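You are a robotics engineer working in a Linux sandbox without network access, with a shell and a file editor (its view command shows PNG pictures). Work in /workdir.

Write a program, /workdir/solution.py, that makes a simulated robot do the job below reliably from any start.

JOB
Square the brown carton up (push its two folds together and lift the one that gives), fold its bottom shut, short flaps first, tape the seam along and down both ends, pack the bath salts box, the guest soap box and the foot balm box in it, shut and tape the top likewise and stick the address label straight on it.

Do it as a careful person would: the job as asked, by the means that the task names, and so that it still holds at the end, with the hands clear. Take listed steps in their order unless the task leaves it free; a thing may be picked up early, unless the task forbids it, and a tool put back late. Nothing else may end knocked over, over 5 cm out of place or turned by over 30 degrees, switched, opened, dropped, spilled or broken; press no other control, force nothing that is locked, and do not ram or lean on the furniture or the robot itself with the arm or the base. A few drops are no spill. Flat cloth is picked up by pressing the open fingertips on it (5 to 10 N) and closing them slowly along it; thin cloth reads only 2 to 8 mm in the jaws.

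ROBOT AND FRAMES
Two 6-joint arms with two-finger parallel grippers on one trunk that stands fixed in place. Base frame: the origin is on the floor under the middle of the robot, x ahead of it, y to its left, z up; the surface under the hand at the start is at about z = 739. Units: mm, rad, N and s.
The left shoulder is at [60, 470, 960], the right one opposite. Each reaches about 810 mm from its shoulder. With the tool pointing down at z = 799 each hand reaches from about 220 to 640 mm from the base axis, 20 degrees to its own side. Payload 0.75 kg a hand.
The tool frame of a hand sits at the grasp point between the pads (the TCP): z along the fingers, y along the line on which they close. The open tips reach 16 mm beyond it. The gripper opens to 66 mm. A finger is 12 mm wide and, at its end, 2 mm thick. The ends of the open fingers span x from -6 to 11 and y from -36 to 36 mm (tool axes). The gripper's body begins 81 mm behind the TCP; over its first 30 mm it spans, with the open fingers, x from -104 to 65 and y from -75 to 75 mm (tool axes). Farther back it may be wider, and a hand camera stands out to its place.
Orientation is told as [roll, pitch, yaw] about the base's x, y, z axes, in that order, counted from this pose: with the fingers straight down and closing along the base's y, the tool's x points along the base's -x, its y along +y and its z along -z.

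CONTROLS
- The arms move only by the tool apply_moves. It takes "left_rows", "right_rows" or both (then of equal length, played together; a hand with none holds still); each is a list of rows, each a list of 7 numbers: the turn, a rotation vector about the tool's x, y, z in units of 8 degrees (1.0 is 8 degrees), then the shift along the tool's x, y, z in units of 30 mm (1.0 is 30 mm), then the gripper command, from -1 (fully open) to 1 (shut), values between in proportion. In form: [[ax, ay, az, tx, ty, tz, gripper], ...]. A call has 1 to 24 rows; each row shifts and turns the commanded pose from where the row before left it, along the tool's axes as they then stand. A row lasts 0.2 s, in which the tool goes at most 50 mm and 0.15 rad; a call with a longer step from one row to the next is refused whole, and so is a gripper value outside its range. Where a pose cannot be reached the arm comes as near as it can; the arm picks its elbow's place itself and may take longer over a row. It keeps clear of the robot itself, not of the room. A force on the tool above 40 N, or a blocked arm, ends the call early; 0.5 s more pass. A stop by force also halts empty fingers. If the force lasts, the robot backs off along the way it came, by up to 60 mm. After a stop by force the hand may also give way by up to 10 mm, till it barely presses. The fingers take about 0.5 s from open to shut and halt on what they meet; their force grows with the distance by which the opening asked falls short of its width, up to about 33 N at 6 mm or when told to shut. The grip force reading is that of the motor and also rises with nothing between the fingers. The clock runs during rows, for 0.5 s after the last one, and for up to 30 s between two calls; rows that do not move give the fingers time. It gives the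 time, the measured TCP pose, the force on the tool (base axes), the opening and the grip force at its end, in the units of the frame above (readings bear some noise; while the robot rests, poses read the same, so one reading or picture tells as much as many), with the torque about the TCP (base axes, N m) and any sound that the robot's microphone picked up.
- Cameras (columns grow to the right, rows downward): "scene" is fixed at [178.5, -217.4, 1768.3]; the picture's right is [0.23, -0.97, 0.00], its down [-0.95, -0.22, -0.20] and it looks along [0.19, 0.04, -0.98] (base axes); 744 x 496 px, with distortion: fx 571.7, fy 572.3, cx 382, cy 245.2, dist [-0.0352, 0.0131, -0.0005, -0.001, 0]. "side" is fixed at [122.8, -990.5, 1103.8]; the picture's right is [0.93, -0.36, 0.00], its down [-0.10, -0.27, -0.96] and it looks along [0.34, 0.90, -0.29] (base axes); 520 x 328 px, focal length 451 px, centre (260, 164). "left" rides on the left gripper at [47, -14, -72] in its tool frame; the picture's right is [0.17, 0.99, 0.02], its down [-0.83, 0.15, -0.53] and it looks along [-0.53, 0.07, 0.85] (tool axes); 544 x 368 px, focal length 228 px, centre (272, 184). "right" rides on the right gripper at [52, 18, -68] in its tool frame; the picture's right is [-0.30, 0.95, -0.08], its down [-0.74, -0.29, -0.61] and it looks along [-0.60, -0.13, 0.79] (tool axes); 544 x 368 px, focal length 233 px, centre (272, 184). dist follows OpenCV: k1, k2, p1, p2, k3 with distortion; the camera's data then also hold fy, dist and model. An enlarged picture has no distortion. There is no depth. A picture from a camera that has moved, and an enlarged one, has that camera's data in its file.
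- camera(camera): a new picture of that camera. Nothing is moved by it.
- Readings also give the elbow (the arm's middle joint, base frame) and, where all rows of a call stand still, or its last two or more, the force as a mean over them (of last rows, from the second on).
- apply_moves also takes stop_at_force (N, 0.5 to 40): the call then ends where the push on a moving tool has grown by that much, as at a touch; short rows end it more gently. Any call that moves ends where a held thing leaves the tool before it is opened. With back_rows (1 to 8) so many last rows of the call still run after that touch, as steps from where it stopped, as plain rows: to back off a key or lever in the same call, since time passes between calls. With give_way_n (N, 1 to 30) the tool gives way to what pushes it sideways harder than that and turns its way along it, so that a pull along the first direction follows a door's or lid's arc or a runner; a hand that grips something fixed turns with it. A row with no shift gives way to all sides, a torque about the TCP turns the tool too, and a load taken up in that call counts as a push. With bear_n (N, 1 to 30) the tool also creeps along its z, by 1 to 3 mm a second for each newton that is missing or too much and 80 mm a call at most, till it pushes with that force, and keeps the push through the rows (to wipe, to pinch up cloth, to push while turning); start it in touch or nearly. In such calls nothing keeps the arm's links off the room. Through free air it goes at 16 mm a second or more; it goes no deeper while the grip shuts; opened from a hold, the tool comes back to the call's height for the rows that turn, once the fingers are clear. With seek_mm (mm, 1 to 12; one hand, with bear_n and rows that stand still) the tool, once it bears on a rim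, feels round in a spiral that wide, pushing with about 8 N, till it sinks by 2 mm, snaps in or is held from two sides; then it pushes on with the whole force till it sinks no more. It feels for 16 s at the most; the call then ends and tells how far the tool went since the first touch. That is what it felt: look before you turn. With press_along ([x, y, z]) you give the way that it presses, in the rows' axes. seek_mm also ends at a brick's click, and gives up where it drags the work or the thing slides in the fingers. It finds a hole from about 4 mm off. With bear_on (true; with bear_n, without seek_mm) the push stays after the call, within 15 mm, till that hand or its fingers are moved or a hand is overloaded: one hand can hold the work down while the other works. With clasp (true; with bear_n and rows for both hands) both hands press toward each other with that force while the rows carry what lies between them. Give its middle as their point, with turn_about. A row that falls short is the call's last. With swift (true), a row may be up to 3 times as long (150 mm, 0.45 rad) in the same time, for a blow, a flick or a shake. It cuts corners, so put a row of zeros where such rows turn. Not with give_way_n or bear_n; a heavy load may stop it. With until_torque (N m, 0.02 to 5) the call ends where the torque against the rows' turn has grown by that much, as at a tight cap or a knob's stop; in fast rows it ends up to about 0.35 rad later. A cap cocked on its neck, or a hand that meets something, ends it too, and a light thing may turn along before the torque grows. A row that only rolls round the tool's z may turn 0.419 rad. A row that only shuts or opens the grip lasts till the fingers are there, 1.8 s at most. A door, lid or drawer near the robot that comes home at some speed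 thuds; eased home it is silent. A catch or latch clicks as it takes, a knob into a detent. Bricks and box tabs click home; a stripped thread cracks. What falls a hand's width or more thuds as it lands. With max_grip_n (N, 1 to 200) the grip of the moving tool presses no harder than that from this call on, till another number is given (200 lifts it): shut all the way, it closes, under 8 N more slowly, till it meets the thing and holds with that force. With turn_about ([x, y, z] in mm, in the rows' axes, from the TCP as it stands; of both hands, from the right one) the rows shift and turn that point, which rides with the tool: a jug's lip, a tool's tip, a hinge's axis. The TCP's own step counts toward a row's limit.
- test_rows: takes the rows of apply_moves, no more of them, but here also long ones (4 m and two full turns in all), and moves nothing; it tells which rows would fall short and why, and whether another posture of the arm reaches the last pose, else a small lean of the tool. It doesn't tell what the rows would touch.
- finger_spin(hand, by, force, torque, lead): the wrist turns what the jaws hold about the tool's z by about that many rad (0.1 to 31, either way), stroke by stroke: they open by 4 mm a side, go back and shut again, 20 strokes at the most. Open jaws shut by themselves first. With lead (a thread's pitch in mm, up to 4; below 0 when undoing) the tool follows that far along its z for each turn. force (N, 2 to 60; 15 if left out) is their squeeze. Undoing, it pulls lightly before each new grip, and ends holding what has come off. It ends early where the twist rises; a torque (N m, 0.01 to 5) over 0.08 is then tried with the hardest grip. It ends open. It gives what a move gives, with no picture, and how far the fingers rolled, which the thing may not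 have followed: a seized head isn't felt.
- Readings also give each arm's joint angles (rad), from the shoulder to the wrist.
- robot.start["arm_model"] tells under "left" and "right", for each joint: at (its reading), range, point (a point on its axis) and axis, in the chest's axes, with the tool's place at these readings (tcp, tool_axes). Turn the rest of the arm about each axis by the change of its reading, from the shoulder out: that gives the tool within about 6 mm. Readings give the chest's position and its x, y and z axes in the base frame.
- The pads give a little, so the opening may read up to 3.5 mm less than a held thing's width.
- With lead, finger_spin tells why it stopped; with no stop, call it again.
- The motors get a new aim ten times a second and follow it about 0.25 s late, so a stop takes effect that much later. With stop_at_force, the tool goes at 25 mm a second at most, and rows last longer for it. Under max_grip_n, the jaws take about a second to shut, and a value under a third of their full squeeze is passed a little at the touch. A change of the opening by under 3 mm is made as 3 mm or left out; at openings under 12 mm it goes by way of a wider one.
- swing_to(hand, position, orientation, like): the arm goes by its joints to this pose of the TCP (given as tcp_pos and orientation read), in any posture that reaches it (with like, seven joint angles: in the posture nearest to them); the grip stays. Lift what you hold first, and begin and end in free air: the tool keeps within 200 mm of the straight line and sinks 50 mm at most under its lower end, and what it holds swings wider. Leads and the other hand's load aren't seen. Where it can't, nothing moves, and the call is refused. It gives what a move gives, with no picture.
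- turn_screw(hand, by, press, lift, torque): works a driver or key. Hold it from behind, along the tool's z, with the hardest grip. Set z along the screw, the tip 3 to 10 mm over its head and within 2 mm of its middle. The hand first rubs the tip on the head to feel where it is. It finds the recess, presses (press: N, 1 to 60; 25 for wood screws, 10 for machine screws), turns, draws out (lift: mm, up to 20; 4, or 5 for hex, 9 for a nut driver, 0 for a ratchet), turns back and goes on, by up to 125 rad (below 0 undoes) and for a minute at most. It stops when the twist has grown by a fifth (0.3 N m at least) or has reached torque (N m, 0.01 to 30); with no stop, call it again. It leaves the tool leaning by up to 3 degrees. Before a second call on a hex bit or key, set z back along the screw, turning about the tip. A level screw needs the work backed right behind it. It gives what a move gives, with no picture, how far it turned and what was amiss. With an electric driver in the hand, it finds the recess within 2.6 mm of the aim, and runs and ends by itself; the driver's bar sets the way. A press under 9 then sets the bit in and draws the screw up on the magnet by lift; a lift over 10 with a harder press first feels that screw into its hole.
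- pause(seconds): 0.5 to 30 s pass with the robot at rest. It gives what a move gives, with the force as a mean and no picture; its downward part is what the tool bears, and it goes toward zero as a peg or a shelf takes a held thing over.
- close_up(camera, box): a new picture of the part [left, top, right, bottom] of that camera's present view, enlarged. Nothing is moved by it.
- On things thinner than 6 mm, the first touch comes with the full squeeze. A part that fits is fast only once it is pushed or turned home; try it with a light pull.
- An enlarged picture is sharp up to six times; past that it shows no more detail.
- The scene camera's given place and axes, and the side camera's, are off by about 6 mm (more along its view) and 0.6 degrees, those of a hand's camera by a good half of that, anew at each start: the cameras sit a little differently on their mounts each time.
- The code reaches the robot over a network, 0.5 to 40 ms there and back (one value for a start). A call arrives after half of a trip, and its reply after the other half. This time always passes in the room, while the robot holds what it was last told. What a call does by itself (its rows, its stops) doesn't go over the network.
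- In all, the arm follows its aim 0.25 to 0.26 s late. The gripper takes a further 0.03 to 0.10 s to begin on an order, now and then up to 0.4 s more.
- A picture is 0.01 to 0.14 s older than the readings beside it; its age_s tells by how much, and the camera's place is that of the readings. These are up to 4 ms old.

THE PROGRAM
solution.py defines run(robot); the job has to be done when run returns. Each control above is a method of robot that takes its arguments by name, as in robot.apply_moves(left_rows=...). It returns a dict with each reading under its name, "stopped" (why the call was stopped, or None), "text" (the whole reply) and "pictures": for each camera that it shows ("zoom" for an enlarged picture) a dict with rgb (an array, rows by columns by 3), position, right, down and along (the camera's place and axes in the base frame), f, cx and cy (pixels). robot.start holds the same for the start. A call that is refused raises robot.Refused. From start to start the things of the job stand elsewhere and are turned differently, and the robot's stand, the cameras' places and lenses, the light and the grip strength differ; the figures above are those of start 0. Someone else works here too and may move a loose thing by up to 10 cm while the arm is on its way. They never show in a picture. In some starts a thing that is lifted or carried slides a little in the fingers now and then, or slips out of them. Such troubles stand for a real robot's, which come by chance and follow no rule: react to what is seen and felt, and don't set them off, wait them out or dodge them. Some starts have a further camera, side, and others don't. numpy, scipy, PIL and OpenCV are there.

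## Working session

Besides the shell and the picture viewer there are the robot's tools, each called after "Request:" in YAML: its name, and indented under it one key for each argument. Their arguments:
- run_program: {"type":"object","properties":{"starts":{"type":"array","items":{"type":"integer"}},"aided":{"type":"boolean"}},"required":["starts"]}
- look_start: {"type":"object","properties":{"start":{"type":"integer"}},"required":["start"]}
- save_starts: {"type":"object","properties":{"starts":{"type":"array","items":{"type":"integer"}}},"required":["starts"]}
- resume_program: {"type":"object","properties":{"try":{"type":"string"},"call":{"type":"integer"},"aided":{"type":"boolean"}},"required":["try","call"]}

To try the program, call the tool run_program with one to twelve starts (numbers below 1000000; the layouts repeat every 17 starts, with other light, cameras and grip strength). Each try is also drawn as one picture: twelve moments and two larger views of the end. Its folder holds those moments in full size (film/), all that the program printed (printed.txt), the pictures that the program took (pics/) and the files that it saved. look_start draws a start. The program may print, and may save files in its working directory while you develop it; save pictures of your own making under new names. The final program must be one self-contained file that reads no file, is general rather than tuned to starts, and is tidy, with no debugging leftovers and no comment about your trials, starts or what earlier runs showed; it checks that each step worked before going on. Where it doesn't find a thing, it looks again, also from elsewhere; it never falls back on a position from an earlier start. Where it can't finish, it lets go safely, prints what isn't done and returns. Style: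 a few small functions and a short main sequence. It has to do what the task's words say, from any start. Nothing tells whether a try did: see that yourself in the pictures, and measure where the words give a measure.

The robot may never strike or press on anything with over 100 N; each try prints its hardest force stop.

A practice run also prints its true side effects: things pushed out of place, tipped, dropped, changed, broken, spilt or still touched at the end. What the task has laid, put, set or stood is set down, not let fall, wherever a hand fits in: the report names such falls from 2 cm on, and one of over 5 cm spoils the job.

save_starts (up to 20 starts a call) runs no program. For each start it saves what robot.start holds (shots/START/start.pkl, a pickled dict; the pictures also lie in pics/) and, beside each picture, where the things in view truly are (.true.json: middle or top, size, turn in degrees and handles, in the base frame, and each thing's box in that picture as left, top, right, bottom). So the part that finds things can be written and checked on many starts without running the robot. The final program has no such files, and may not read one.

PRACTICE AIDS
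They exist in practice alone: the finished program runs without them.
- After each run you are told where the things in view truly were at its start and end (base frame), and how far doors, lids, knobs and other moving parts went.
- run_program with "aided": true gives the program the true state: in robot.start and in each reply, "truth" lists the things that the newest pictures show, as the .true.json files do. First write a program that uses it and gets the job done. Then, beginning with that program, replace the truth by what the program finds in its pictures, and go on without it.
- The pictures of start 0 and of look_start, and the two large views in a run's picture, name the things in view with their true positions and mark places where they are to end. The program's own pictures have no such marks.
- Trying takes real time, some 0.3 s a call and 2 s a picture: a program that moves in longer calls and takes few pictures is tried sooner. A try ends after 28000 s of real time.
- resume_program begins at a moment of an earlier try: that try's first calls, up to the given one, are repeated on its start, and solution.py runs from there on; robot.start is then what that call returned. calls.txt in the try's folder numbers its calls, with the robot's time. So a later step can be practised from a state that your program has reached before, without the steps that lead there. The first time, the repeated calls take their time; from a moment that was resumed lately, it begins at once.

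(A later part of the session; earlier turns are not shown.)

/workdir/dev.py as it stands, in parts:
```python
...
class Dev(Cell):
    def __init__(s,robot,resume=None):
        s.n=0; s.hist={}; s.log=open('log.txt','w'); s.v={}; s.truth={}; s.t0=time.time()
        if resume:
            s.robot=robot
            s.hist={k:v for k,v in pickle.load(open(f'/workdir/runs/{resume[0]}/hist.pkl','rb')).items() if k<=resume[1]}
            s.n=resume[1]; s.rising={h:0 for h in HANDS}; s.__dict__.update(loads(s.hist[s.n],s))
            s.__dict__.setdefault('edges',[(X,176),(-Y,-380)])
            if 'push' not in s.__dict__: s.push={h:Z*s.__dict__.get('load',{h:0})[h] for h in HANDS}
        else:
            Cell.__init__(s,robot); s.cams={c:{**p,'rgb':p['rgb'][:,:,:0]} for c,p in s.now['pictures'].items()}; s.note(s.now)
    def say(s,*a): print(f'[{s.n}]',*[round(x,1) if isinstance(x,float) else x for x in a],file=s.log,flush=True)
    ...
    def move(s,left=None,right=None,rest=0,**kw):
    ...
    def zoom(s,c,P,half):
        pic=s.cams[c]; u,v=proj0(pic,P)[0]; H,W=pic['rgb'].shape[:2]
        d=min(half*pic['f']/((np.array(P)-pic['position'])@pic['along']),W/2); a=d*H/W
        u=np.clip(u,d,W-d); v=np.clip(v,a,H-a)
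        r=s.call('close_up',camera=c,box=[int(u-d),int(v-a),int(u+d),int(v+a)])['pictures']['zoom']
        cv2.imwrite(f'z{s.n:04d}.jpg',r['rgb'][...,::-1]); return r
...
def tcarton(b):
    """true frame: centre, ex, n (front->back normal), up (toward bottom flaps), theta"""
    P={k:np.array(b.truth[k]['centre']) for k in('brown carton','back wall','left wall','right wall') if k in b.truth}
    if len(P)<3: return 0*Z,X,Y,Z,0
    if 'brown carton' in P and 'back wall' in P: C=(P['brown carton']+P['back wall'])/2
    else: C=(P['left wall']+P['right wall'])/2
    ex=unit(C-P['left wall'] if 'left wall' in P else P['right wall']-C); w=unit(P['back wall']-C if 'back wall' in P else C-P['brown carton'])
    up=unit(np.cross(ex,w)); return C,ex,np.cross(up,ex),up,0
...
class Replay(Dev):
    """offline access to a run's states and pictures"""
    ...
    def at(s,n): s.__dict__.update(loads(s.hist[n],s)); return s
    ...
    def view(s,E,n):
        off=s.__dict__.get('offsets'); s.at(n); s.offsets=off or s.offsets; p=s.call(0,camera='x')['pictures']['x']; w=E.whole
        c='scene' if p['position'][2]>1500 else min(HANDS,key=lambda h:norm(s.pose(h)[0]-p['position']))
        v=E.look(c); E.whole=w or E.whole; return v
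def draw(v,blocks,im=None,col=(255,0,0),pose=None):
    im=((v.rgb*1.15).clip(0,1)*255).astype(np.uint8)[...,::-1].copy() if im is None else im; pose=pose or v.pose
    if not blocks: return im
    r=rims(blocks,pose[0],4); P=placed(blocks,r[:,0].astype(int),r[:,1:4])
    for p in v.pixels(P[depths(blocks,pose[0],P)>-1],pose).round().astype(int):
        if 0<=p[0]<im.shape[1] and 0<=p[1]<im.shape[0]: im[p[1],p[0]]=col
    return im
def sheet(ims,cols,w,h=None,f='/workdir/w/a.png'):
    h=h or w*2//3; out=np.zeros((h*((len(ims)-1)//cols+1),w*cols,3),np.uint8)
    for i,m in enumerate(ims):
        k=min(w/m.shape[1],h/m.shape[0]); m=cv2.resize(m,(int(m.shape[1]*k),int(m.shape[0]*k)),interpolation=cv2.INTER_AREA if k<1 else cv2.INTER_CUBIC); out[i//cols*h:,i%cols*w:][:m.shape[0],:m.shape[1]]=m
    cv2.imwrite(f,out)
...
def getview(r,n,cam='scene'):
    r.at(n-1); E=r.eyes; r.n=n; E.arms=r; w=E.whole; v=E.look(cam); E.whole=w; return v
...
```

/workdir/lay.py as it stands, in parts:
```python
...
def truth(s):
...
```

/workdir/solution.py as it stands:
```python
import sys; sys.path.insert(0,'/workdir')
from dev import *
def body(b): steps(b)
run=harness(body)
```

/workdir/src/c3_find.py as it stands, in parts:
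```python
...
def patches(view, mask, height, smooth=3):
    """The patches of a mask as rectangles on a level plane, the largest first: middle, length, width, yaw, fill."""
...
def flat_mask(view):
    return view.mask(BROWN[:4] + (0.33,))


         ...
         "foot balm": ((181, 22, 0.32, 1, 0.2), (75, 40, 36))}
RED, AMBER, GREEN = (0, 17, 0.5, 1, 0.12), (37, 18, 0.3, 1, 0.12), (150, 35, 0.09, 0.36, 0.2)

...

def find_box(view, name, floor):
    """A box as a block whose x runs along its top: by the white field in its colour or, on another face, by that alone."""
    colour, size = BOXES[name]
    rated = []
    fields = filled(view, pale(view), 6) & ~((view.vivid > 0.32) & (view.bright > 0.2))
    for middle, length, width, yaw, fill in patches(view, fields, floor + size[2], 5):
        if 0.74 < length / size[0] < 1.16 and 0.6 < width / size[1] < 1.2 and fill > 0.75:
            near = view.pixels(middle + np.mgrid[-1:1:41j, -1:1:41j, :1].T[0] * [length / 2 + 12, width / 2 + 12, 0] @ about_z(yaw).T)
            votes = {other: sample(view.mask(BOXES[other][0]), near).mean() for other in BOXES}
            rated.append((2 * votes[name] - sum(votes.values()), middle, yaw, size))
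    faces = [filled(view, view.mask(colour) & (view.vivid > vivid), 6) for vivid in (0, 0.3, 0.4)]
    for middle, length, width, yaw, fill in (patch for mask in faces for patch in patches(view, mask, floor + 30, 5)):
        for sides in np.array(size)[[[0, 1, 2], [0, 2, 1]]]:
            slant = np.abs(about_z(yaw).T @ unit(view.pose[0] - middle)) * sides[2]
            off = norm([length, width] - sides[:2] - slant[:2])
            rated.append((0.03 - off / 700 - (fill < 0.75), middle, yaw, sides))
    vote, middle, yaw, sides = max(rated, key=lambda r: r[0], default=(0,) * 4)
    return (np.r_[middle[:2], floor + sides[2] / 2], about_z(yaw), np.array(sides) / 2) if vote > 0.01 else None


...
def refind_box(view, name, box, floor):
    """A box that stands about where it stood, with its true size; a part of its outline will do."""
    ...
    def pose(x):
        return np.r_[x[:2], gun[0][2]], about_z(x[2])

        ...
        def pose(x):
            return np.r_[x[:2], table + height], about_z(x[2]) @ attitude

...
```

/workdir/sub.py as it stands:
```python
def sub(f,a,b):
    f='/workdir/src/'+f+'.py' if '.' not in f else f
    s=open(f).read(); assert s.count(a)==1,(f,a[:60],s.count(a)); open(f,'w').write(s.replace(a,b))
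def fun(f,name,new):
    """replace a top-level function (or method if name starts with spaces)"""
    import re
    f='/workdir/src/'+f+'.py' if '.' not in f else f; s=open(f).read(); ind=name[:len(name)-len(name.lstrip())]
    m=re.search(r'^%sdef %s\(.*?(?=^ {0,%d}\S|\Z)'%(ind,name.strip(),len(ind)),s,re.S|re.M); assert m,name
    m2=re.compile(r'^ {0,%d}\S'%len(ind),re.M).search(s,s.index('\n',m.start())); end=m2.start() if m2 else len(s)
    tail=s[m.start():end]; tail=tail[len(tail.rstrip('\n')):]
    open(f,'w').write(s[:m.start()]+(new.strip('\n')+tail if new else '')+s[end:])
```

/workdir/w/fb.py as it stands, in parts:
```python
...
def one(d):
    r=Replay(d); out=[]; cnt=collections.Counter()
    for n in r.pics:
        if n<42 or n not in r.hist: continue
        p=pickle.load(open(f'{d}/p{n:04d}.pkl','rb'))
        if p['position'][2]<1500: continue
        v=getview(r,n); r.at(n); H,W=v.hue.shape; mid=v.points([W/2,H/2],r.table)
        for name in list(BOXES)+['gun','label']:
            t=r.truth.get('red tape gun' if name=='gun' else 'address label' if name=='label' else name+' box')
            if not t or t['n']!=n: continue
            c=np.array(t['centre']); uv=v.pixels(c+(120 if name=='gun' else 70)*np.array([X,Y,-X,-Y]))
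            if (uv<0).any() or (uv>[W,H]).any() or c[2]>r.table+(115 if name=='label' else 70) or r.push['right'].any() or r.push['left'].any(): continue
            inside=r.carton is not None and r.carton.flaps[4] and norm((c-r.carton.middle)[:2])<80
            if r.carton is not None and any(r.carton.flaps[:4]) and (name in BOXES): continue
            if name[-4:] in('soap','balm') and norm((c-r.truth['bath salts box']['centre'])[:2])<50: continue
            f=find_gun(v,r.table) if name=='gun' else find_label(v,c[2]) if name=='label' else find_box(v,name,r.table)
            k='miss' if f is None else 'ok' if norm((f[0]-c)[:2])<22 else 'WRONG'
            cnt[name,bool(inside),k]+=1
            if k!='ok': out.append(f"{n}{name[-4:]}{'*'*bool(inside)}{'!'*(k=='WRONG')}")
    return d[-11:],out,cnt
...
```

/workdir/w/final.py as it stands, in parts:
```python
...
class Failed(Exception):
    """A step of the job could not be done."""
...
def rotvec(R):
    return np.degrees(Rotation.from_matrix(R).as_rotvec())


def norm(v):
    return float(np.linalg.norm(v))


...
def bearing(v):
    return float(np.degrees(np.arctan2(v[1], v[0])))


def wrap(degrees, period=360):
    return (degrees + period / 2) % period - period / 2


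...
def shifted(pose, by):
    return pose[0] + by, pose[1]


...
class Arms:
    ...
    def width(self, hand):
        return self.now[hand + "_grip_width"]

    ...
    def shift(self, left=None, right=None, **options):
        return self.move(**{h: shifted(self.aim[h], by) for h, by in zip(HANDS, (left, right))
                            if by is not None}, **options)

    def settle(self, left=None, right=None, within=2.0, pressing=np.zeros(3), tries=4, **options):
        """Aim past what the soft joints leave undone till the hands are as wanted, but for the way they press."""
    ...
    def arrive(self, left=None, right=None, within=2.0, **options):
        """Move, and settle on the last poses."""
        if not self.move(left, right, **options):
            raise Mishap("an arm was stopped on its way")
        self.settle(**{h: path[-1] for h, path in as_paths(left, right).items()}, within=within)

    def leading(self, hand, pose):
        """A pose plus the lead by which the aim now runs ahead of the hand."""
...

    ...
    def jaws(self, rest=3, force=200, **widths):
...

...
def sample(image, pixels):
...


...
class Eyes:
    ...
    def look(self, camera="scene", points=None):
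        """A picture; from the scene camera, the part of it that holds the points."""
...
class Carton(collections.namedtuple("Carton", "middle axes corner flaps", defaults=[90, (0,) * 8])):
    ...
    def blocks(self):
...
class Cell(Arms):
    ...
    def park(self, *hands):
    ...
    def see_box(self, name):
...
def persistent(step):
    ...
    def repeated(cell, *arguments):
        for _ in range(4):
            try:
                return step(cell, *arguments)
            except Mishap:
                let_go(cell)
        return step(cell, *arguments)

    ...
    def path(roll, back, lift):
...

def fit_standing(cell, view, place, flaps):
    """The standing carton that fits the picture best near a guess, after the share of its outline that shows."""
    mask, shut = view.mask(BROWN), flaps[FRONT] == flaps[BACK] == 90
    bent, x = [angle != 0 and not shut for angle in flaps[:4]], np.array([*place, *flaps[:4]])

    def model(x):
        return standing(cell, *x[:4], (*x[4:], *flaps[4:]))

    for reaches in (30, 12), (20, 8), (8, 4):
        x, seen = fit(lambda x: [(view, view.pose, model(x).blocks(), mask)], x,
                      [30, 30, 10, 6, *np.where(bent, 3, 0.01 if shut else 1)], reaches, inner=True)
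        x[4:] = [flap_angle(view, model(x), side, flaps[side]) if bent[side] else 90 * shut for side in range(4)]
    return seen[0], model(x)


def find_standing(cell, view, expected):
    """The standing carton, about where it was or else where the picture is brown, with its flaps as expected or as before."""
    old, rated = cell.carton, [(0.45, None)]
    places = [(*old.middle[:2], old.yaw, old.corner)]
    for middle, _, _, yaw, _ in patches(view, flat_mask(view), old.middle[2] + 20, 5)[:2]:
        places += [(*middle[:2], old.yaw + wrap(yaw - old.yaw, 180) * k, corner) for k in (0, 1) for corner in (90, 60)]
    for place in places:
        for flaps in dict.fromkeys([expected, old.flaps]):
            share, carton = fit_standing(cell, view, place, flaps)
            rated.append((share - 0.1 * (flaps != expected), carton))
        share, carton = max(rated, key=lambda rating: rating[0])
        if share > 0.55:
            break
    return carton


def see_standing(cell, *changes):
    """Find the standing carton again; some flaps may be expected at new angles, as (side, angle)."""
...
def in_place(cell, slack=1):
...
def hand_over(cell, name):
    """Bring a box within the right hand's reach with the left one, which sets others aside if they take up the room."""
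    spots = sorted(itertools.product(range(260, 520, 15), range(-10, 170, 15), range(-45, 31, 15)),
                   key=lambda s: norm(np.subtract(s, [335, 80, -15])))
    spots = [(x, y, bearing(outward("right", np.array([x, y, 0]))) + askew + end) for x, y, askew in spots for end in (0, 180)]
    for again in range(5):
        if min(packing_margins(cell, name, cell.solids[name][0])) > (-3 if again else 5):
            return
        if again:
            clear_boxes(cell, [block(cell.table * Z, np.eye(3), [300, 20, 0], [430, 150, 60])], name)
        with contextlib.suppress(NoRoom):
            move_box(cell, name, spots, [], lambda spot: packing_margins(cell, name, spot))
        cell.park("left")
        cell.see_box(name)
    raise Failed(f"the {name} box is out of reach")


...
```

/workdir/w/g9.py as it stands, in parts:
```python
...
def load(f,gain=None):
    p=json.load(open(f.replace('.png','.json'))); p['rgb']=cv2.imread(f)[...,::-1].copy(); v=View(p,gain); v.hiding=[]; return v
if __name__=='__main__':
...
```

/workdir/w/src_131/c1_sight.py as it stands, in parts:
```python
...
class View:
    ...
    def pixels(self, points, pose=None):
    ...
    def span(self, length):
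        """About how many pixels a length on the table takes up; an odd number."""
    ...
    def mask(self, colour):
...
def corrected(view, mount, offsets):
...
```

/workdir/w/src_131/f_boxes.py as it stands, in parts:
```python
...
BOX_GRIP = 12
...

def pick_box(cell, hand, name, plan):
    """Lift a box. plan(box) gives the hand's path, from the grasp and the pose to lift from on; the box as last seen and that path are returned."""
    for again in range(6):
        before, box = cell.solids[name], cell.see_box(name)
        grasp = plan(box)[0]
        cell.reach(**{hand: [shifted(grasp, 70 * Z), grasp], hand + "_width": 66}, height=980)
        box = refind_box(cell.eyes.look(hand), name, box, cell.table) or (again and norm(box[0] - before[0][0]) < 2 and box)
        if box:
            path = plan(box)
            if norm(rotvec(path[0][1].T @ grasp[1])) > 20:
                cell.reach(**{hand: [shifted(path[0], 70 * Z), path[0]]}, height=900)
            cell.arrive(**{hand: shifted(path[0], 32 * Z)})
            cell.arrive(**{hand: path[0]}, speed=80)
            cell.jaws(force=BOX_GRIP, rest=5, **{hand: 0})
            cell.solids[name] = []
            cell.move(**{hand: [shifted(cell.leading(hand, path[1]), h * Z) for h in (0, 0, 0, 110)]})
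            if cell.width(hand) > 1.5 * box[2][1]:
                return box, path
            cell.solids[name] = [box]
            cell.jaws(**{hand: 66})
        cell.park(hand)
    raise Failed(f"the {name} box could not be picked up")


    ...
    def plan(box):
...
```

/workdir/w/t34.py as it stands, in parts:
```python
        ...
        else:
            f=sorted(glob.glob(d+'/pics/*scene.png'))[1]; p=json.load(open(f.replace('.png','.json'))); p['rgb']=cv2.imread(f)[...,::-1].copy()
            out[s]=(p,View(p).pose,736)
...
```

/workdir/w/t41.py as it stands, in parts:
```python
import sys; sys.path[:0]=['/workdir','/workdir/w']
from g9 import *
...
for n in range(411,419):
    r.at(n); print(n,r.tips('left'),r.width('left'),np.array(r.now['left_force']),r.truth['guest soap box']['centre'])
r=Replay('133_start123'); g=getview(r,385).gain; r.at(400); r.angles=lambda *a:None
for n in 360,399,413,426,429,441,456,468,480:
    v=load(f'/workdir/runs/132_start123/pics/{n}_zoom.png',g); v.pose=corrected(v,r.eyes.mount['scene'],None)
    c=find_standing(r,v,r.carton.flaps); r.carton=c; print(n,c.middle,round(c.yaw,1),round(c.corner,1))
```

```bash
cd /workdir && sed -i "s/v=View(p,gain); v.hiding=\[\]; return v/v=View(p,gain); v.hiding=[]; v.given=v.pose; v.camera='scene'; return v/" w/g9.py && python3 w/t41.py | tail -9; grep -n -B2 -A22 "^def hold_shut" src/h_flaps.py | cut -d- -f2- | grep -v "# DEV"; sed -n '/^def fold_flaps/,$p' src/h_flaps.py; grep -n -B1 "^def fold_flaps" src/h_flaps.py
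```

```text
360 [ 399.8 -169.8  794.3] -47.0 86.4
399 [ 399.8 -169.9  794.3] -46.9 86.4
413 [ 411.2 -159.8  794.3] -57.5 92.5
426 [ 399.1 -168.4  794.3] -47.4 87.2
429 [ 398.9 -168.1  794.3] -47.0 87.7
441 [ 399.1 -168.5  794.3] -47.2 87.2
456 [ 409.6 -161.1  794.3] -56.6 92.4
468 [ 404.2 -163.5  794.3] -52.8 92.3
480 [ 411.3 -159.9  794.3] -57.2 92.4


194:def hold_shut(cell):
    """The folded long flaps spring back to form a roof; hold that down with the open left hand."""
    keep_in_place(cell, (FRONT, 53), (BACK, 53))
    path = [shifted(hold_pose(cell.carton), height * Z) for height in (90, 55, -2)]
    cell.reach(path, left_width=66, height=1020)
    cell.arrive(path[1])
    cell.move(path[2], speed=50)
    cell.bear("left", 14)
    off = see_standing(cell, *((side, 90) for side in range(4))).axes.T @ (cell.tips("left") - tips_of(hold_pose(cell.carton)))
    if (np.abs(off) > [20, 15, 7]).any() or not in_place(cell, 1.6):
        raise Mishap("the long flaps would not shut")


def fold_short_flaps(cell):
    for side in LEFT, RIGHT:
        if cell.carton.flaps[side] < 12:
            bend_flap(cell, side, 45)
        if cell.carton.flaps[side] < 12:
            spread_long_flaps(cell)
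            raise Mishap("a short flap would not bend")
    if min(cell.carton.flaps[LEFT], cell.carton.flaps[RIGHT]) < 45:
        push_short_flaps(cell)
def fold_flaps(cell):
    """Fold the four upper flaps, the short ones first."""
    if keep_in_place(cell).flaps[FRONT] < 6:
        fold_short_flaps(cell)
    for side in FRONT, BACK:
        if cell.carton.flaps[side] < 44:
            fold_long_flap(cell, side)
            if keep_in_place(cell, (side, 53)).flaps[side] < 44:
                raise Mishap("a long flap would not fold")
224-@persistent
225:def fold_flaps(cell):
```

```bash
cd /workdir && sed -n '/^def rims/,/^class Eyes/p' src/c1_sight.py | grep -v '# DEV'; grep -n "BROWN =" src/*.py; cat > w/t42.py <<'E'
import sys; sys.path[:0]=['/workdir','/workdir/w']
from g9 import *
np.set_printoptions(precision=1,suppress=True)
r=Replay('133_start123'); g=getview(r,385).gain; r.at(400); r.angles=lambda *a:None; ims=[]
for n in 399,413:
    v=load(f'/workdir/runs/132_start123/pics/{n}_zoom.png',g); v.pose=corrected(v,r.eyes.mount['scene'],None)
    s,c=fit_standing(r,v,(*r.carton.middle[:2],r.carton.yaw,r.carton.corner),r.carton.flaps); print(n,s,c.middle,round(c.yaw,1),round(c.corner,1))
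    im=draw(v,c.blocks(),col=(255,255,0)); m=draw(v,[]); m[v.mask(BROWN)]=(m[v.mask(BROWN)]*0.5+[0,0,120]).astype(np.uint8)
    p=v.pixels(c.middle).astype(int); k=v.span(200); ims+=[a[max(0,p[1]-k):p[1]+k,p[0]-k:p[0]+k] for a in (im,m)]
sheet(ims,4,410,410)
E
python3 w/t42.py
```

```text
def rims(blocks, eye, step):
    """Points along the blocks' outlines: the block's number, then place, tangent and outward way in its axes."""
    rows = []
    for b, (c, R, h) in enumerate(blocks):
        e = R.T @ (eye - c)
        for i, j, k in (0, 1, 2), (1, 2, 0), (2, 0, 1):
            n = int(2 * h[i] / step)
            for sj, sk in (1, 1), (1, -1), (-1, 1), (-1, -1):
                if (sj * e[j] > h[j]) != (sk * e[k] > h[k]):
                    along, out = np.eye(3)[i], sj * np.eye(3)[j] + sk * np.eye(3)[k]
                    rows += [np.r_[b, h * (out + along * ((2 * m + 1) / n - 1)), along, out] for m in range(n)]
    return np.array(rows)


def placed(blocks, number, local):
    c, R = (np.array(v)[number] for v in list(zip(*blocks))[:2])
    return c + np.einsum("pij,pj->pi", R, local)


def edges(view, pose, blocks, inside, reach, inner, step):
    """Seek a thing's edges across its expected outline, up to reach mm off it."""
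    rim, eye = rims(blocks, pose[0], step), pose[0]
    number, local = rim[:, 0].astype(int), rim[:, 1:4]
    points = placed(blocks, number, local)
    out = np.cross(placed(blocks, number, local + rim[:, 4:7]) - points, points - eye)
    out *= (np.sign((out * (placed(blocks, number, local + rim[:, 7:]) - points)).sum(1)) / np.linalg.norm(out, axis=1))[:, None]
    behind = np.minimum(*(depths(blocks, eye, points + d * out) for d in (2, 7)))
    at = view.pixels(points, pose)
    keep = ((behind > (12 if inner else 1e6)) & (depths(view.hiding, eye, points) > 0)
            & (at > 3).all(1) & (at < np.array(view.hue.shape[::-1]) - 4).all(1) & ((points - eye) @ pose[1][:, 2] > 30))
    if keep.sum() < 3:
        return None
    at, across, free = at[keep], view.pixels((points + out)[keep], pose) - at[keep], np.isinf(behind[keep])
    scale = np.linalg.norm(across, axis=1)
    across /= scale[:, None]
    half = int(reach * np.median(scale)) + 7
    line = at[:, None] + np.arange(-half, half + 1)[:, None] * across[:, None]
    tone = sum(np.log(sample(view.rgb, line + d * across[:, None, ::-1] * [1, -1]) + 0.05) for d in (-1.5, 0, 1.5)) / 3
    own, lit = sample(inside, line), sample(view.bright, line) > 0.02
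    change = np.linalg.norm(np.exp(tone[:, 2:]) - np.exp(tone[:, :-2]), axis=2)
    before, here, after = change[:, 2:-4], change[:, 3:-3], change[:, 4:-2]
    good = ((here > before) & (here >= after) & (here > 0.015) & (own[:, :-8] + own[:, 1:-7] > 0.9) & lit[:, 8:]
            & ((own[:, 8:] + own[:, 7:-1] < 1.1) | ~free[:, None]))
    offset = np.arange(4 - half, half - 3) + 0.5 * (before - after) / np.minimum(before - 2 * here + after, -1e-9)
    best = np.argsort(-here * good, axis=1)[:, :3]
    found = np.take_along_axis(np.where(good, offset, 1e3), best, axis=1) + (at * across).sum(1)[:, None]
    return number[keep], local[keep], across / scale[:, None], found / scale[:, None]


def misses(view, pose, blocks, match):
    """How many mm each point of an outline lies off the nearest edge that was seen for it."""
    number, local, across, found = match
    off = (view.pixels(placed(blocks, number, local), pose) * across).sum(1)[:, None] - found
    return np.take_along_axis(off, np.abs(off).argmin(1)[:, None], axis=1)[:, 0]


def softened(miss, scale):
    """A miss that counts ever less, the less likely it is to be the right edge."""
    return miss / np.hypot(miss, scale)


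def fit(scenery, guess, doubt, reaches, inner=False, step=6, also=lambda x: []):
    """Adjust a model's numbers till its outline lies on the edges seen.

    scenery(numbers) lists (view, camera pose, blocks, mask of the thing's colour). Gives the numbers
    and, for each view, the share of the outline that was found."""
    x = guess = np.array(guess, float)
    for reach in reaches:
        matches = [edges(*sight, reach, inner, step) for sight in scenery(x)]

        def errors(y):
            return [np.zeros(0) if m is None else misses(*sight[:3], m) for sight, m in zip(scenery(y), matches)]

        def costs(y):
            return np.r_[softened(np.concatenate(errors(y)), reach / 2), (y - guess) / doubt, also(y)]

        x = optimize.least_squares(costs, x, x_scale=doubt, ftol=1e-5, max_nfev=30).x
    return x, np.array([(np.abs(e) < 2).sum() / max(len(e), 20) for e in errors(x)])


class Eyes:
src/c2_carton.py:7:BROWN = 38, 28, 0.16, 0.62, 0.12
399 0.5958005249343832 [ 399.7 -169.9  794.3] -47.0 86.5
413 0.8806366047745358 [ 411.2 -159.6  794.3] -57.5 92.4
```

View /workdir/w/a.png

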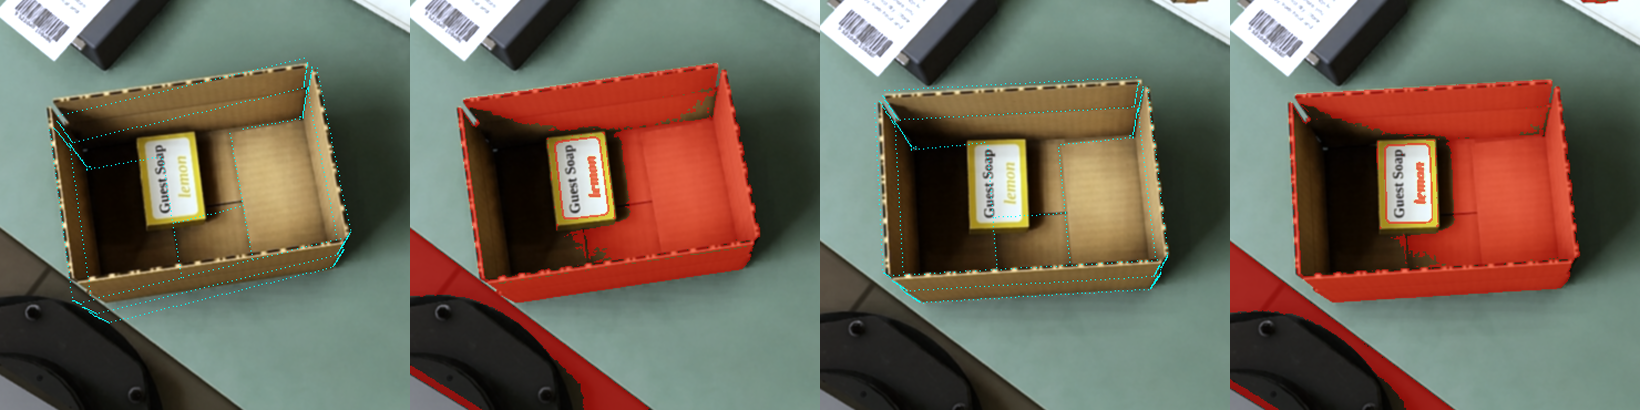

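```bash
cd /workdir && export OMP_NUM_THREADS=1 && cat > w/t43.py <<'E'
import re,glob,numpy as np,pickle
rows=[]
for f in sorted(glob.glob('/workdir/runs/12[2-9]_*/log.txt')+glob.glob('/workdir/runs/13*_*/log.txt')):
    best={}
    for l in open(f):
        m=re.match(r'\[(\d+)\] seen \[([^\]]*)\] \[([^\]]*)\] \[([^\]]*)\]',l)
        if m:
            n=int(m[1]); x,s,t=(np.array(m[i].split(),float) for i in (2,3,4))
            if n not in best or s[0]>best[n][0]: best[n]=(s[0],x,t)
    rows+=[(f.split('/')[-2],n,s,np.hypot(*(x[:2]-t[:2])) if t.any() else -1,x) for n,(s,x,t) in best.items()]
S=np.array([r[2] for r in rows]); print(len(S),np.histogram(S,[0,45,55,60,65,70,75,80,85,90,101])[0])
np.set_printoptions(precision=0,suppress=True)
for r in rows:
    if r[2]<70: print(r[0],r[1],r[2],round(r[3]),r[4])
pickle.dump([r[:2] for r in rows if r[2]<76],open('/workdir/w/low.pkl','wb'))
E
python3 w/t43.py
```

```text
813 [  0   0   0  12  20  41  70 149 214 307]
125_start56 140 64.1 8 [ 404. -178.  -50.   89.    0.    0.    0.    0.]
125_start56 152 62.2 7 [ 405. -178.  -49.   89.    0.    0.    0.   24.]
125_start56 164 63.0 8 [ 403. -177.  -49.   89.    0.    0.    0.   24.]
125_start63 138 69.8 5 [ 411. -180.  -50.   89.    0.    0.    0.    0.]
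125_start63 235 68.6 5 [ 406. -170.  -48.   88.   78.   91.   62.   93.]
125_start63 283 67.9 5 [ 407. -171.  -48.   88.   90.   90.   90.   90.]
125_start63 289 66.6 5 [ 407. -171.  -48.   88.   90.   90.   90.   90.]
125_start63 421 69.8 6 [ 413. -161.  -52.   92.    0.    0.    0.    0.]
125_start64 148 65.4 5 [ 403. -172.  -47.   90.    0.    0.    0.    0.]
125_start64 159 66.4 4 [ 407. -170.  -46.   89.    0.    0.    0.   23.]
125_start65 171 69.2 6 [ 399. -165.  -47.   90.    0.    0.    0.   25.]
125_start65 181 69.9 5 [ 398. -164.  -47.   89.    0.   26.    0.   25.]
127_start74 147 64.6 8 [ 402. -169.  -53.   90.    0.    0.    0.    0.]
127_start86 179 68.9 1 [ 402. -170.  -46.   89.    0.   27.    0.   25.]
127_start91 147 61.9 8 [ 404. -172.  -54.   89.    0.    0.    0.    0.]
127_start91 159 60.9 8 [ 411. -173.  -51.   87.    0.    0.    0.   25.]
127_start91 172 61.7 8 [ 410. -172.  -51.   87.    0.   22.    0.   26.]
127_start91 181 68.3 7 [ 410. -174.  -51.   88.    0.   59.    0.   69.]
127_start91 193 69.5 7 [ 409. -173.  -51.   88.    0.   59.    0.   69.]
127_start91 206 69.0 9 [ 408. -169.  -50.   87.    0.   86.    0.   90.]
133_start123 153 60.0 4 [ 402. -173.  -46.   86.    0.    0.    0.    0.]
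133_start123 163 68.2 4 [ 403. -173.  -45.   85.    0.    0.    0.   23.]
133_start123 173 64.0 4 [ 404. -172.  -46.   84.    0.   23.    0.   23.]
133_start123 182 64.8 3 [ 404. -175.  -45.   85.    0.   61.    0.   71.]
133_start123 197 62.3 3 [ 404. -176.  -45.   85.    0.   60.    0.   91.]
133_start123 238 68.2 4 [ 409. -170.  -49.   88.   54.   90.   52.   78.]
133_start123 239 69.0 4 [ 410. -170.  -48.   88.   50.   90.   53.   78.]
133_start123 245 69.1 5 [ 412. -168.  -49.   88.   54.   90.   81.   78.]
133_start123 294 65.9 5 [ 412. -169.  -49.   88.   90.   90.   90.   90.]
133_start123 312 68.7 4 [ 411. -168.  -49.   89.   30.   90.   57.   90.]
133_start123 359 64.2 5 [ 412. -169.  -49.   88.   90.   90.   90.   90.]
133_start123 366 66.6 5 [ 412. -169.  -49.   88.   90.   90.   90.   90.]
```

```bash
cd /workdir && export OMP_NUM_THREADS=1 && python3 - <<'E'
from sub import *
fun('h_flaps','find_standing','''def find_standing(cell, view, expected):
    """The standing carton, about where it was or else where the picture is brown, with its flaps as expected or as before."""
    old, rated = cell.carton, [(0.45, None)]
    places = [(*old.at(0, aside, 0)[:2], old.yaw + askew, old.corner - askew) for aside, askew in ((0, 0), (8, -5), (8, 5), (-8, -5), (-8, 5))]
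    for middle, _, _, yaw, _ in patches(view, flat_mask(view), old.middle[2] + 20, 5)[:2]:
        places += [(*middle[:2], old.yaw + wrap(yaw - old.yaw, 180) * k, corner) for k in (0, 1) for corner in (90, 60)]
    for tried, place in enumerate(places):
        for flaps in dict.fromkeys([expected, old.flaps]):
            share, carton = fit_standing(cell, view, place, flaps)
            rated.append((share - 0.1 * (flaps != expected), carton))
        share, carton = max(rated, key=lambda rating: rating[0])
        if share > (0.75 if tried < 4 else 0.55):
            break
    return carton
''')
E
cat > w/t44.py <<'E'
import sys; sys.path[:0]=['/workdir','/workdir/w']
from g9 import *
np.set_printoptions(precision=1,suppress=True)
low=pickle.load(open('/workdir/w/low.pkl','rb'))[int(sys.argv[1])::2]; R={}
for d,n in low:
    r=R.get(d) or Replay(d); R={d:r}; v=getview(r,n); r.at(n-1); old=r.carton; r.at(n+1); was=r.carton; r.at(n); r.carton=old; log=[]; r.angles=lambda *a:log.append(a[2][0])
    c=find_standing(r,v,was.flaps); T=tcarton(r)
    if norm(c.middle-was.middle)>2.5 or abs(c.yaw-was.yaw)>1.2 or abs(c.corner-was.corner)>1.5:
        print(d,n,np.array(log).round(),'was',(was.middle-T[0])[:2],round(wrap(was.yaw-bearing(T[1]),180),1),round(was.corner),'now',(c.middle-T[0])[:2],round(wrap(c.yaw-bearing(T[1]),180),1),round(c.corner))
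print(len(low),'done')
E
(python3 w/t44.py 0 & python3 w/t44.py 1; wait); python3 w/t41.py | tail -9
```

```text
44 done
44 done
360 [ 399.9 -169.5  794.3] -46.8 86.7
399 [ 405.6 -164.2  794.3] -52.3 91.4
413 [ 411.2 -159.7  794.3] -57.5 92.4
426 [ 399.2 -168.5  794.3] -47.3 87.1
429 [ 398.8 -168.1  794.3] -47.1 87.7
441 [ 399.2 -168.6  794.3] -47.2 87.2
456 [ 409.6 -161.1  794.3] -56.6 92.4
468 [ 404.2 -163.5  794.3] -52.8 92.4
480 [ 411.3 -159.9  794.3] -57.2 92.4
```

```bash
cd /workdir && export OMP_NUM_THREADS=1 && python3 - <<'E'
from sub import *
fun('h_flaps','find_standing','''def find_standing(cell, view, expected):
    """The standing carton, about where it was or else where the picture is brown, with its flaps as expected or as before."""
    old, rated = cell.carton, [(0.45, None)]
    guesses = [((*old.at(0, aside, 0)[:2], old.yaw + askew, old.corner), reach)
               for aside, askew, reach in ((0, 0, 30), (0, 0, 9), (6, -4, 9), (6, 4, 9), (-6, -4, 9), (-6, 4, 9))]
    for middle, _, _, yaw, _ in patches(view, flat_mask(view), old.middle[2] + 20, 5)[:2]:
        guesses += [((*middle[:2], old.yaw + wrap(yaw - old.yaw, 180) * k, corner), 30) for k in (0, 1) for corner in (90, 60)]
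    for tried, (place, reach) in enumerate(guesses):
        for flaps in dict.fromkeys([expected, old.flaps]):
            share, carton = fit_standing(cell, view, place, flaps, reach)
            rated.append((share - 0.1 * (flaps != expected), carton))
        share, carton = max(rated, key=lambda rating: rating[0])
        if share > (0.75 if tried < 5 else 0.55):
            break
    return carton
''')
sub('h_flaps','def fit_standing(cell, view, place, flaps):','def fit_standing(cell, view, place, flaps, reach):')
sub('h_flaps','for reaches in (30, 12), (20, 8), (8, 4):','for reaches in np.minimum([(30, 12), (20, 8), (8, 4)], reach):')
E
grep -n "fit_standing" src/*.py dry.py dev.py | cut -c1-140; (python3 w/t44.py 0 & python3 w/t44.py 1; wait); python3 w/t41.py | tail -9
```

```text
src/h_flaps.py:32:def fit_standing(cell, view, place, flaps, reach):
src/h_flaps.py:57:            share, carton = fit_standing(cell, view, place, flaps, reach)
44 done
127_start74 372 [74. 78.] was [4.4 5.9] 0.8 92 now [1.7 7.5] 1.1 91
44 done
360 [ 404.  -162.5  794.3] -52.5 92.3
399 [ 405.7 -164.2  794.3] -52.4 91.5
413 [ 411.2 -159.6  794.3] -57.5 92.4
426 [ 401.7 -162.5  794.3] -51.6 92.1
429 [ 401.7 -162.5  794.3] -51.5 92.2
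441 [ 403.4 -164.1  794.3] -51.4 91.1
456 [ 409.6 -161.1  794.3] -56.6 92.4
468 [ 404.2 -163.5  794.3] -52.8 92.3
480 [ 411.3 -159.9  794.3] -57.2 92.4
```

```bash
cd /workdir && export OMP_NUM_THREADS=1 && cat > w/t45.py <<'E'
import sys; sys.path[:0]=['/workdir','/workdir/w']
from g9 import *
def printed(view, box):
    blue = sample(view.rgb[..., 2], view.pixels(box[0] + (np.mgrid[-0.7:0.7:41j, -0.7:0.7:25j, 1:2].T[0] * box[2]) @ box[1].T))
    return np.percentile(np.abs(blue / (ndimage.median_filter(blue, 11)+0.01) - 1), 85)
def views(d):
    if os.path.exists(d+'/hist.pkl'):
        r=Replay(d)
        for n in r.pics:
            if n<8: continue
            p=pickle.load(open(f'{d}/p{n:04d}.pkl','rb'))
            if p['position'][2]>1500 and (n<60 or 290<n<520):
                try: yield n,getview(r,n),r.table
                except KeyError: pass
    else:
        g=load(sorted(glob.glob(d+'/pics/*scene.png'))[1]).gain
        for f in sorted(glob.glob(d+'/pics/*zoom.png')):
            n=int(os.path.basename(f).split('_')[0])
            if 40<n<70 or 330<n<540: yield n,load(f,g),738
ds=sorted(sum((glob.glob(f'/workdir/runs/{k}_*') for k in (125,126,127,131,132,133)),[]))[int(sys.argv[1])::2]; out=[]
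for d in ds:
    last={}
    for n,v,table in views(d):
        for name in BOXES if n<70 or n%3==0 else ['guest soap']:
            box=find_box(v,name,table)
            if box:
                p=v.pixels(box[0]).astype(int); k=v.span(75); im=draw(v,[box])[max(0,p[1]-k):p[1]+k,max(0,p[0]-k):p[0]+k]
                out.append((printed(v,box),d.split('/')[-1],n,name,box,cv2.resize(im,(80,80),interpolation=cv2.INTER_AREA)))
pickle.dump(out,open(f'/workdir/w/cand{sys.argv[1]}.pkl','wb'))
E
time (python3 w/t45.py 0 & python3 w/t45.py 1; wait); cat > w/t46.py <<'E'
import sys; sys.path[:0]=['/workdir']
from dev import *
C=sorted(sum((pickle.load(open(f'/workdir/w/cand{i}.pkl','rb')) for i in (0,1)),[]),key=lambda c:c[0])
print(len(C),np.histogram([c[0] for c in C],[0,.02,.04,.06,.08,.1,.12,.15,.2,.3,9])[0]); ims=[]; seen={}
for c in C:
    k=(c[1],c[3],tuple((c[4][0][:2]/40).round()))
    if k in seen: continue
    seen[k]=1; im=cv2.resize(c[5],(100,100)); cv2.putText(im,f'{c[0]:.3f}',(1,12),0,.42,(0,0,255),1); cv2.putText(im,f'{c[1].replace("start","")}:{c[2]}',(1,96),0,.38,(0,0,255),1); ims.append(im)
sheet(ims[:48],16,100,100)
E
python3 w/t46.py
```

```text
2600 [   6   15   31   12   34   81  340  805 1127  149]
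real	4m45.954s
user	9m11.040s
sys	0m4.646s
```

View /workdir/w/a.png

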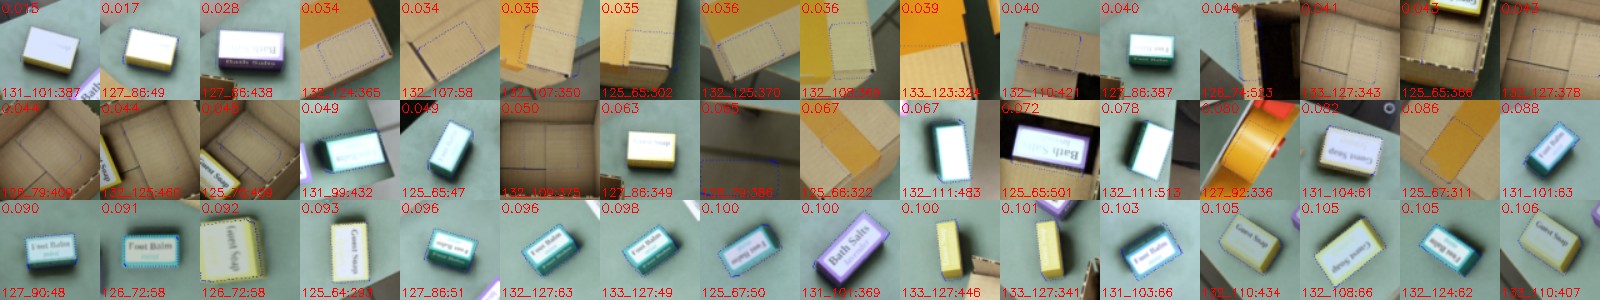

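```bash
cd /workdir && cat > w/t46.py <<'E'
import sys; sys.path[:0]=['/workdir']
from dev import *
C=sum((pickle.load(open(f'/workdir/w/cand{i}.pkl','rb')) for i in (0,1)),[]); seen={}; L=[]
for c in sorted(C,key=lambda c:c[0]):
    k=(c[1],c[3],tuple((c[4][0][:2]/40).round()))
    if k in seen or c[3]!='guest soap': continue
    seen[k]=1; rgb=np.median(c[5][32:48,32:48,::-1].reshape(-1,3),axis=0)/255
    h,s,v=cv2.cvtColor(rgb[None,None].astype(np.float32),cv2.COLOR_RGB2HSV)[0,0]; L.append((h,s,c))
L=sorted([l for l in L if l[1]>0.12 and l[0]<70],key=lambda l:l[0]); print(len(seen),len(L)); ims=[]
for h,s,c in L[:64]:
    im=cv2.resize(c[5],(100,100)); cv2.putText(im,f'{h:.0f} {100*s:.0f} {100*c[0]:.0f}',(1,13),0,.5,(0,0,255),1); ims.append(im)
sheet(ims,16,100,100)
E
python3 w/t46.py
```

```text
216 35
```

View /workdir/w/a.png

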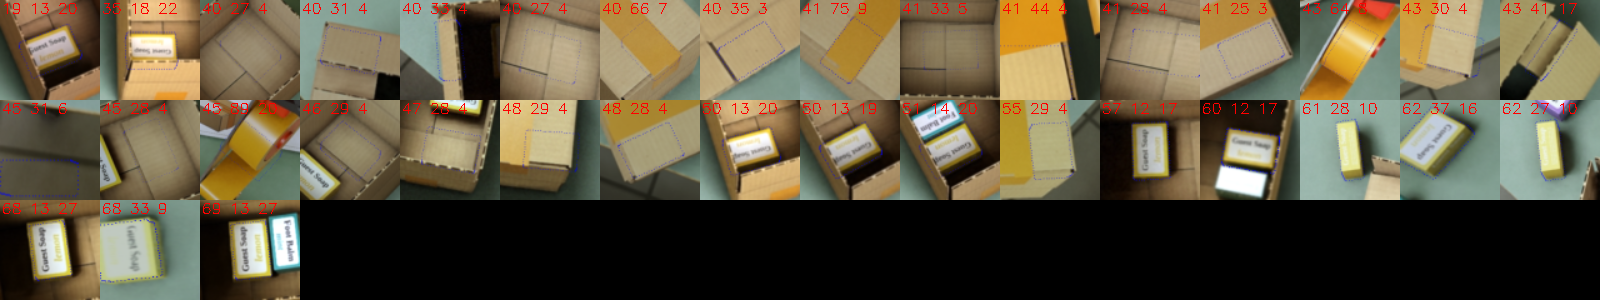

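```bash
cd /workdir && export OMP_NUM_THREADS=1 && grep -n "DEV" src/f_boxes.py | cut -c1-250; python3 - <<'E'
from sub import *
sub('c3_find','''def find_box(view, name, floor):''','''def is_card(view, place):
    """Whether a place shows card or tape, which glare can make look like a yellow box."""
    return sample(view.mask(TAN), view.pixels(place + np.mgrid[-14:15:2, -14:15:2, :1].T[0])).mean() > 0.7


def find_box(view, name, floor):''')
sub('c3_find','''    vote, middle, yaw, sides = max(rated, key=lambda r: r[0], default=(0,) * 4)''','''    vote, middle, yaw, sides = max((r for r in rated if not is_card(view, r[1])), key=lambda r: r[0], default=(0,) * 4)''')
sub('c3_find','RED, AMBER, GREEN = (0, 17, 0.5, 1, 0.12), (37, 18, 0.3, 1, 0.12), (150, 35, 0.09, 0.36, 0.2)','RED, AMBER, TAN, GREEN = (0, 17, 0.5, 1, 0.12), (37, 18, 0.3, 1, 0.12), (38, 15, 0.21, 1, 0), (150, 35, 0.09, 0.36, 0.2)')
fun('f_boxes','pick_box','''def lift_box(cell, hand, name, box, path):
    """Grip a box from above it and lift it, unless a finger lands on it. Tells whether it came along."""
    if not cell.move(**{hand: path[0]}, speed=80) or cell.pose(hand)[0][2] > path[0][0][2] + 8:
        cell.say("landed", cell.pose(hand)[0] - path[0][0])  # DEV
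        cell.shift(**{hand: 60 * Z})
        return False
    cell.say("down", cell.pose(hand)[0] - path[0][0])  # DEV
    cell.settle(**{hand: path[0]})
    cell.jaws(force=BOX_GRIP, rest=5, **{hand: 0})
    cell.solids[name] = []
    cell.move(**{hand: [shifted(cell.leading(hand, path[1]), h * Z) for h in (0, 0, 0, 110)]})
    if cell.width(hand) > 1.5 * box[2][1]:
        return True
    cell.solids[name] = [box]
    cell.jaws(**{hand: 66})
    return False


def pick_box(cell, hand, name, plan):
    """Lift a box, once the hand's camera has confirmed its place. Gives the box as last seen and the hand's path.

    plan(box) gives that path, from the grasp and the pose to lift from on."""
    for again in range(6):
        before, box = cell.solids[name], cell.see_box(name)
        grasp, unmoved = plan(box)[0], again and norm(box[0] - before[0][0]) < 2
        cell.reach(**{hand: [shifted(grasp, 70 * Z), grasp], hand + "_width": 66}, height=980)
        if box := refind_box(cell.eyes.look(hand), name, box, cell.table) or (unmoved and box):
            path = plan(box)
            if norm(rotvec(path[0][1].T @ grasp[1])) > 20:
                cell.reach(**{hand: [shifted(path[0], 70 * Z), path[0]]}, height=900)
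            cell.arrive(**{hand: shifted(path[0], 32 * Z)})
            below = refind_box(cell.eyes.look(hand), name, box, cell.table)
            cell.say("below", hand, name, again, below and below[0] - box[0], box[0] - cell.truth[name + " box"]["centre"] if cell.truth else "")  # DEV
            if (unmoved or below and norm(below[0] - box[0]) < 8) and lift_box(cell, hand, name, box, path):
                return box, path
        cell.park(hand)
    raise Failed(f"the {name} box could not be picked up")
''')
sub('j_flip','''    for _ in range(4):
        cell.park()
        carton = see_standing(cell, *expected)
        if in_place(cell):''','''    for again in range(5):
        cell.park()
        carton = see_standing(cell, *expected)
        if in_place(cell, max(1, 0.7 + again / 5)):''')
E
sed -n '/^def lift_box/,/^def lower_box/p' src/f_boxes.py | head -5; for i in 0 1; do cp w/cand$i.pkl w/cand_old$i.pkl; done; (python3 w/t45.py 0 & python3 w/t45.py 1; wait); cat > w/t47.py <<'E'
import sys; sys.path[:0]=['/workdir']
from dev import *
A,B=({c[1:4]:c for i in (0,1) for c in pickle.load(open(f'/workdir/w/cand{k}{i}.pkl','rb'))} for k in('_old',''))
ims=[]; seen={}
for tag,P,Q in ('gone',A,B),('new',B,A):
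    for k,c in P.items():
        if k not in Q or norm(Q[k][4][0]-c[4][0])>1:
            kk=(tag,c[1],c[3],tuple((c[4][0][:2]/40).round()))
            if kk in seen: continue
            seen[kk]=1; im=cv2.resize(c[5],(100,100)); cv2.putText(im,tag,(1,13),0,.5,(0,0,255),1); ims.append(im)
print(len(A),len(B)); sheet(ims,16,100,100)
E
python3 w/t47.py
```

```text
def lift_box(cell, hand, name, box, path):
    """Grip a box from above it and lift it, unless a finger lands on it. Tells whether it came along."""
    if not cell.move(**{hand: path[0]}, speed=80) or cell.pose(hand)[0][2] > path[0][0][2] + 8:
        cell.say("landed", cell.pose(hand)[0] - path[0][0])  # DEV
        cell.shift(**{hand: 60 * Z})
2600 2575
```

View /workdir/w/a.png

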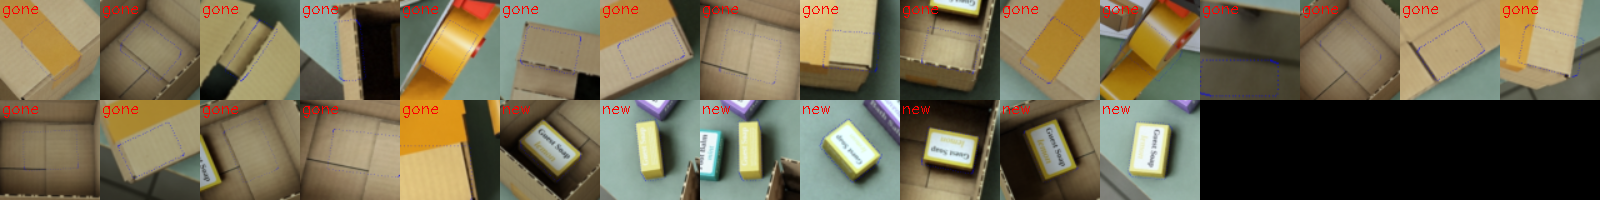

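```bash
cd /workdir; O=w/b.png python3 w/tapesheet.py 132 106 107 108 109 110 124 125 126 111 112; cat > w/t48.py <<'E'
import sys,os,cv2,numpy as np
sys.path[:0]=['/workdir']
from dev import sheet
ims=[]
for a in sys.argv[1:]:
    r,n=a.split(':'); d='/workdir/runs/'+r.replace('_','_start')+'/pics/'
    fs=sorted(f for f in os.listdir(d) if f.endswith('.png')); i=fs.index(n+'_zoom.png')
    for f in fs[i:i+3]:
        im=(255*(cv2.imread(d+f)/255.)**0.7).astype(np.uint8); im=cv2.resize(im,(180,130),interpolation=cv2.INTER_AREA); cv2.putText(im,r+':'+f[:-4],(2,12),0,.4,(0,0,255),1); ims.append(im)
sheet(ims,9,180,130)
E
grep -B3 -h "MISHAP shut" runs/133_*/log.txt | sed 's/np.float64//g' | grep -v MISHAP | cut -c1-130
```

```text
106 [340, 630]
107 [327, 642]
108 [362, 666]
109 [347, 648]
110 [343, 422, 507, 798, 870]
124 [341, 648]
125 [371, 698]
126 [355, 656]
111 [412, 745]
112 [343, 650]
[311] tape [-35. -35. -36. -37. -37.]
[312] tape [-22. -22. -23. -22. -25.]
[314] shown [(0.7619047619047619), (1.0), (1.0)]
--
[681] tape [-34. -32.  -4.  -3.  -3.]
[682] tape [-22. -22. -19. -21. -23.]
[684] shown [(0.42857142857142855), (0.4), (1.0)]
--
[297] tape [-7. -7. -8. -8. -6.]
[298] tape [-16. -16. -17. -17. -17.]
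[300] shown [(1.0), (0.4), (1.0)]
```

```bash
cd /workdir; python3 w/t48.py 131_97:322 131_97:703 131_98:662 131_105:326 132_110:343 132_110:422 132_110:798; python3 - <<'E'
import cv2
im=cv2.imread('/workdir/w/b.png'); cv2.imwrite('/workdir/w/b.png',cv2.resize(im,None,fx=.62,fy=.62,interpolation=cv2.INTER_AREA))
E
for r in 133_start110; do grep -E "hold|felt|shown|snap|MISHAP" runs/$r/log.txt | sed 's/np.float64//g' | cut -c1-120; done
```

```text
[55] MISHAP move_gun dev.Mishap: a thing slipped out of the fingers ['move_gun', 'pick_gun', 'grasp_gun', 'lift_gun', 'm
[268] hold [ 3.  -0.8 -2.6  1.5  4.9 -1.1] 59.3
[277] felt [39.1 -0.9 -0.6]
[278] STOP ['heard: snap, rip, rip, rip']
[288] STOP ['heard: snap']
[314] shown [(0.7619047619047619), (1.0), (1.0)]
[314] MISHAP shut_and_tape dev.Mishap: the tape does not cover the seam and both ends ['shut_and_tape']
[341] hold [ 0.8  0.3  7.5 -0.7 10.3 -0.7] 71.5
[350] felt [43.4 -0.4 -4.4]
[359] STOP ['heard: snap']
[383] shown [(1.0), (1.0), (1.0)]
[641] hold [ 2.4 -0.9 -3.2  1.4  5.1 -1.2] 58.5
[644] STOP ['heard: rip, snap, rip']
[650] felt [39.3  0.6 -1.3]
[651] STOP ['heard: snap, rip, rip']
[657] STOP ['heard: snap, rip']
[658] STOP ['heard: snap']
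[684] shown [(0.42857142857142855), (0.4), (1.0)]
[684] MISHAP shut_and_tape dev.Mishap: the tape does not cover the seam and both ends ['shut_and_tape']
[709] hold [ 5.4 -0.2  6.8 -0.4  3.9 -0.5] 76.2
[718] felt [42.  -3.1 -5.3]
[728] STOP ['heard: snap, rip, snap']
[753] shown [(1.0), (1.0), (1.0)]
```

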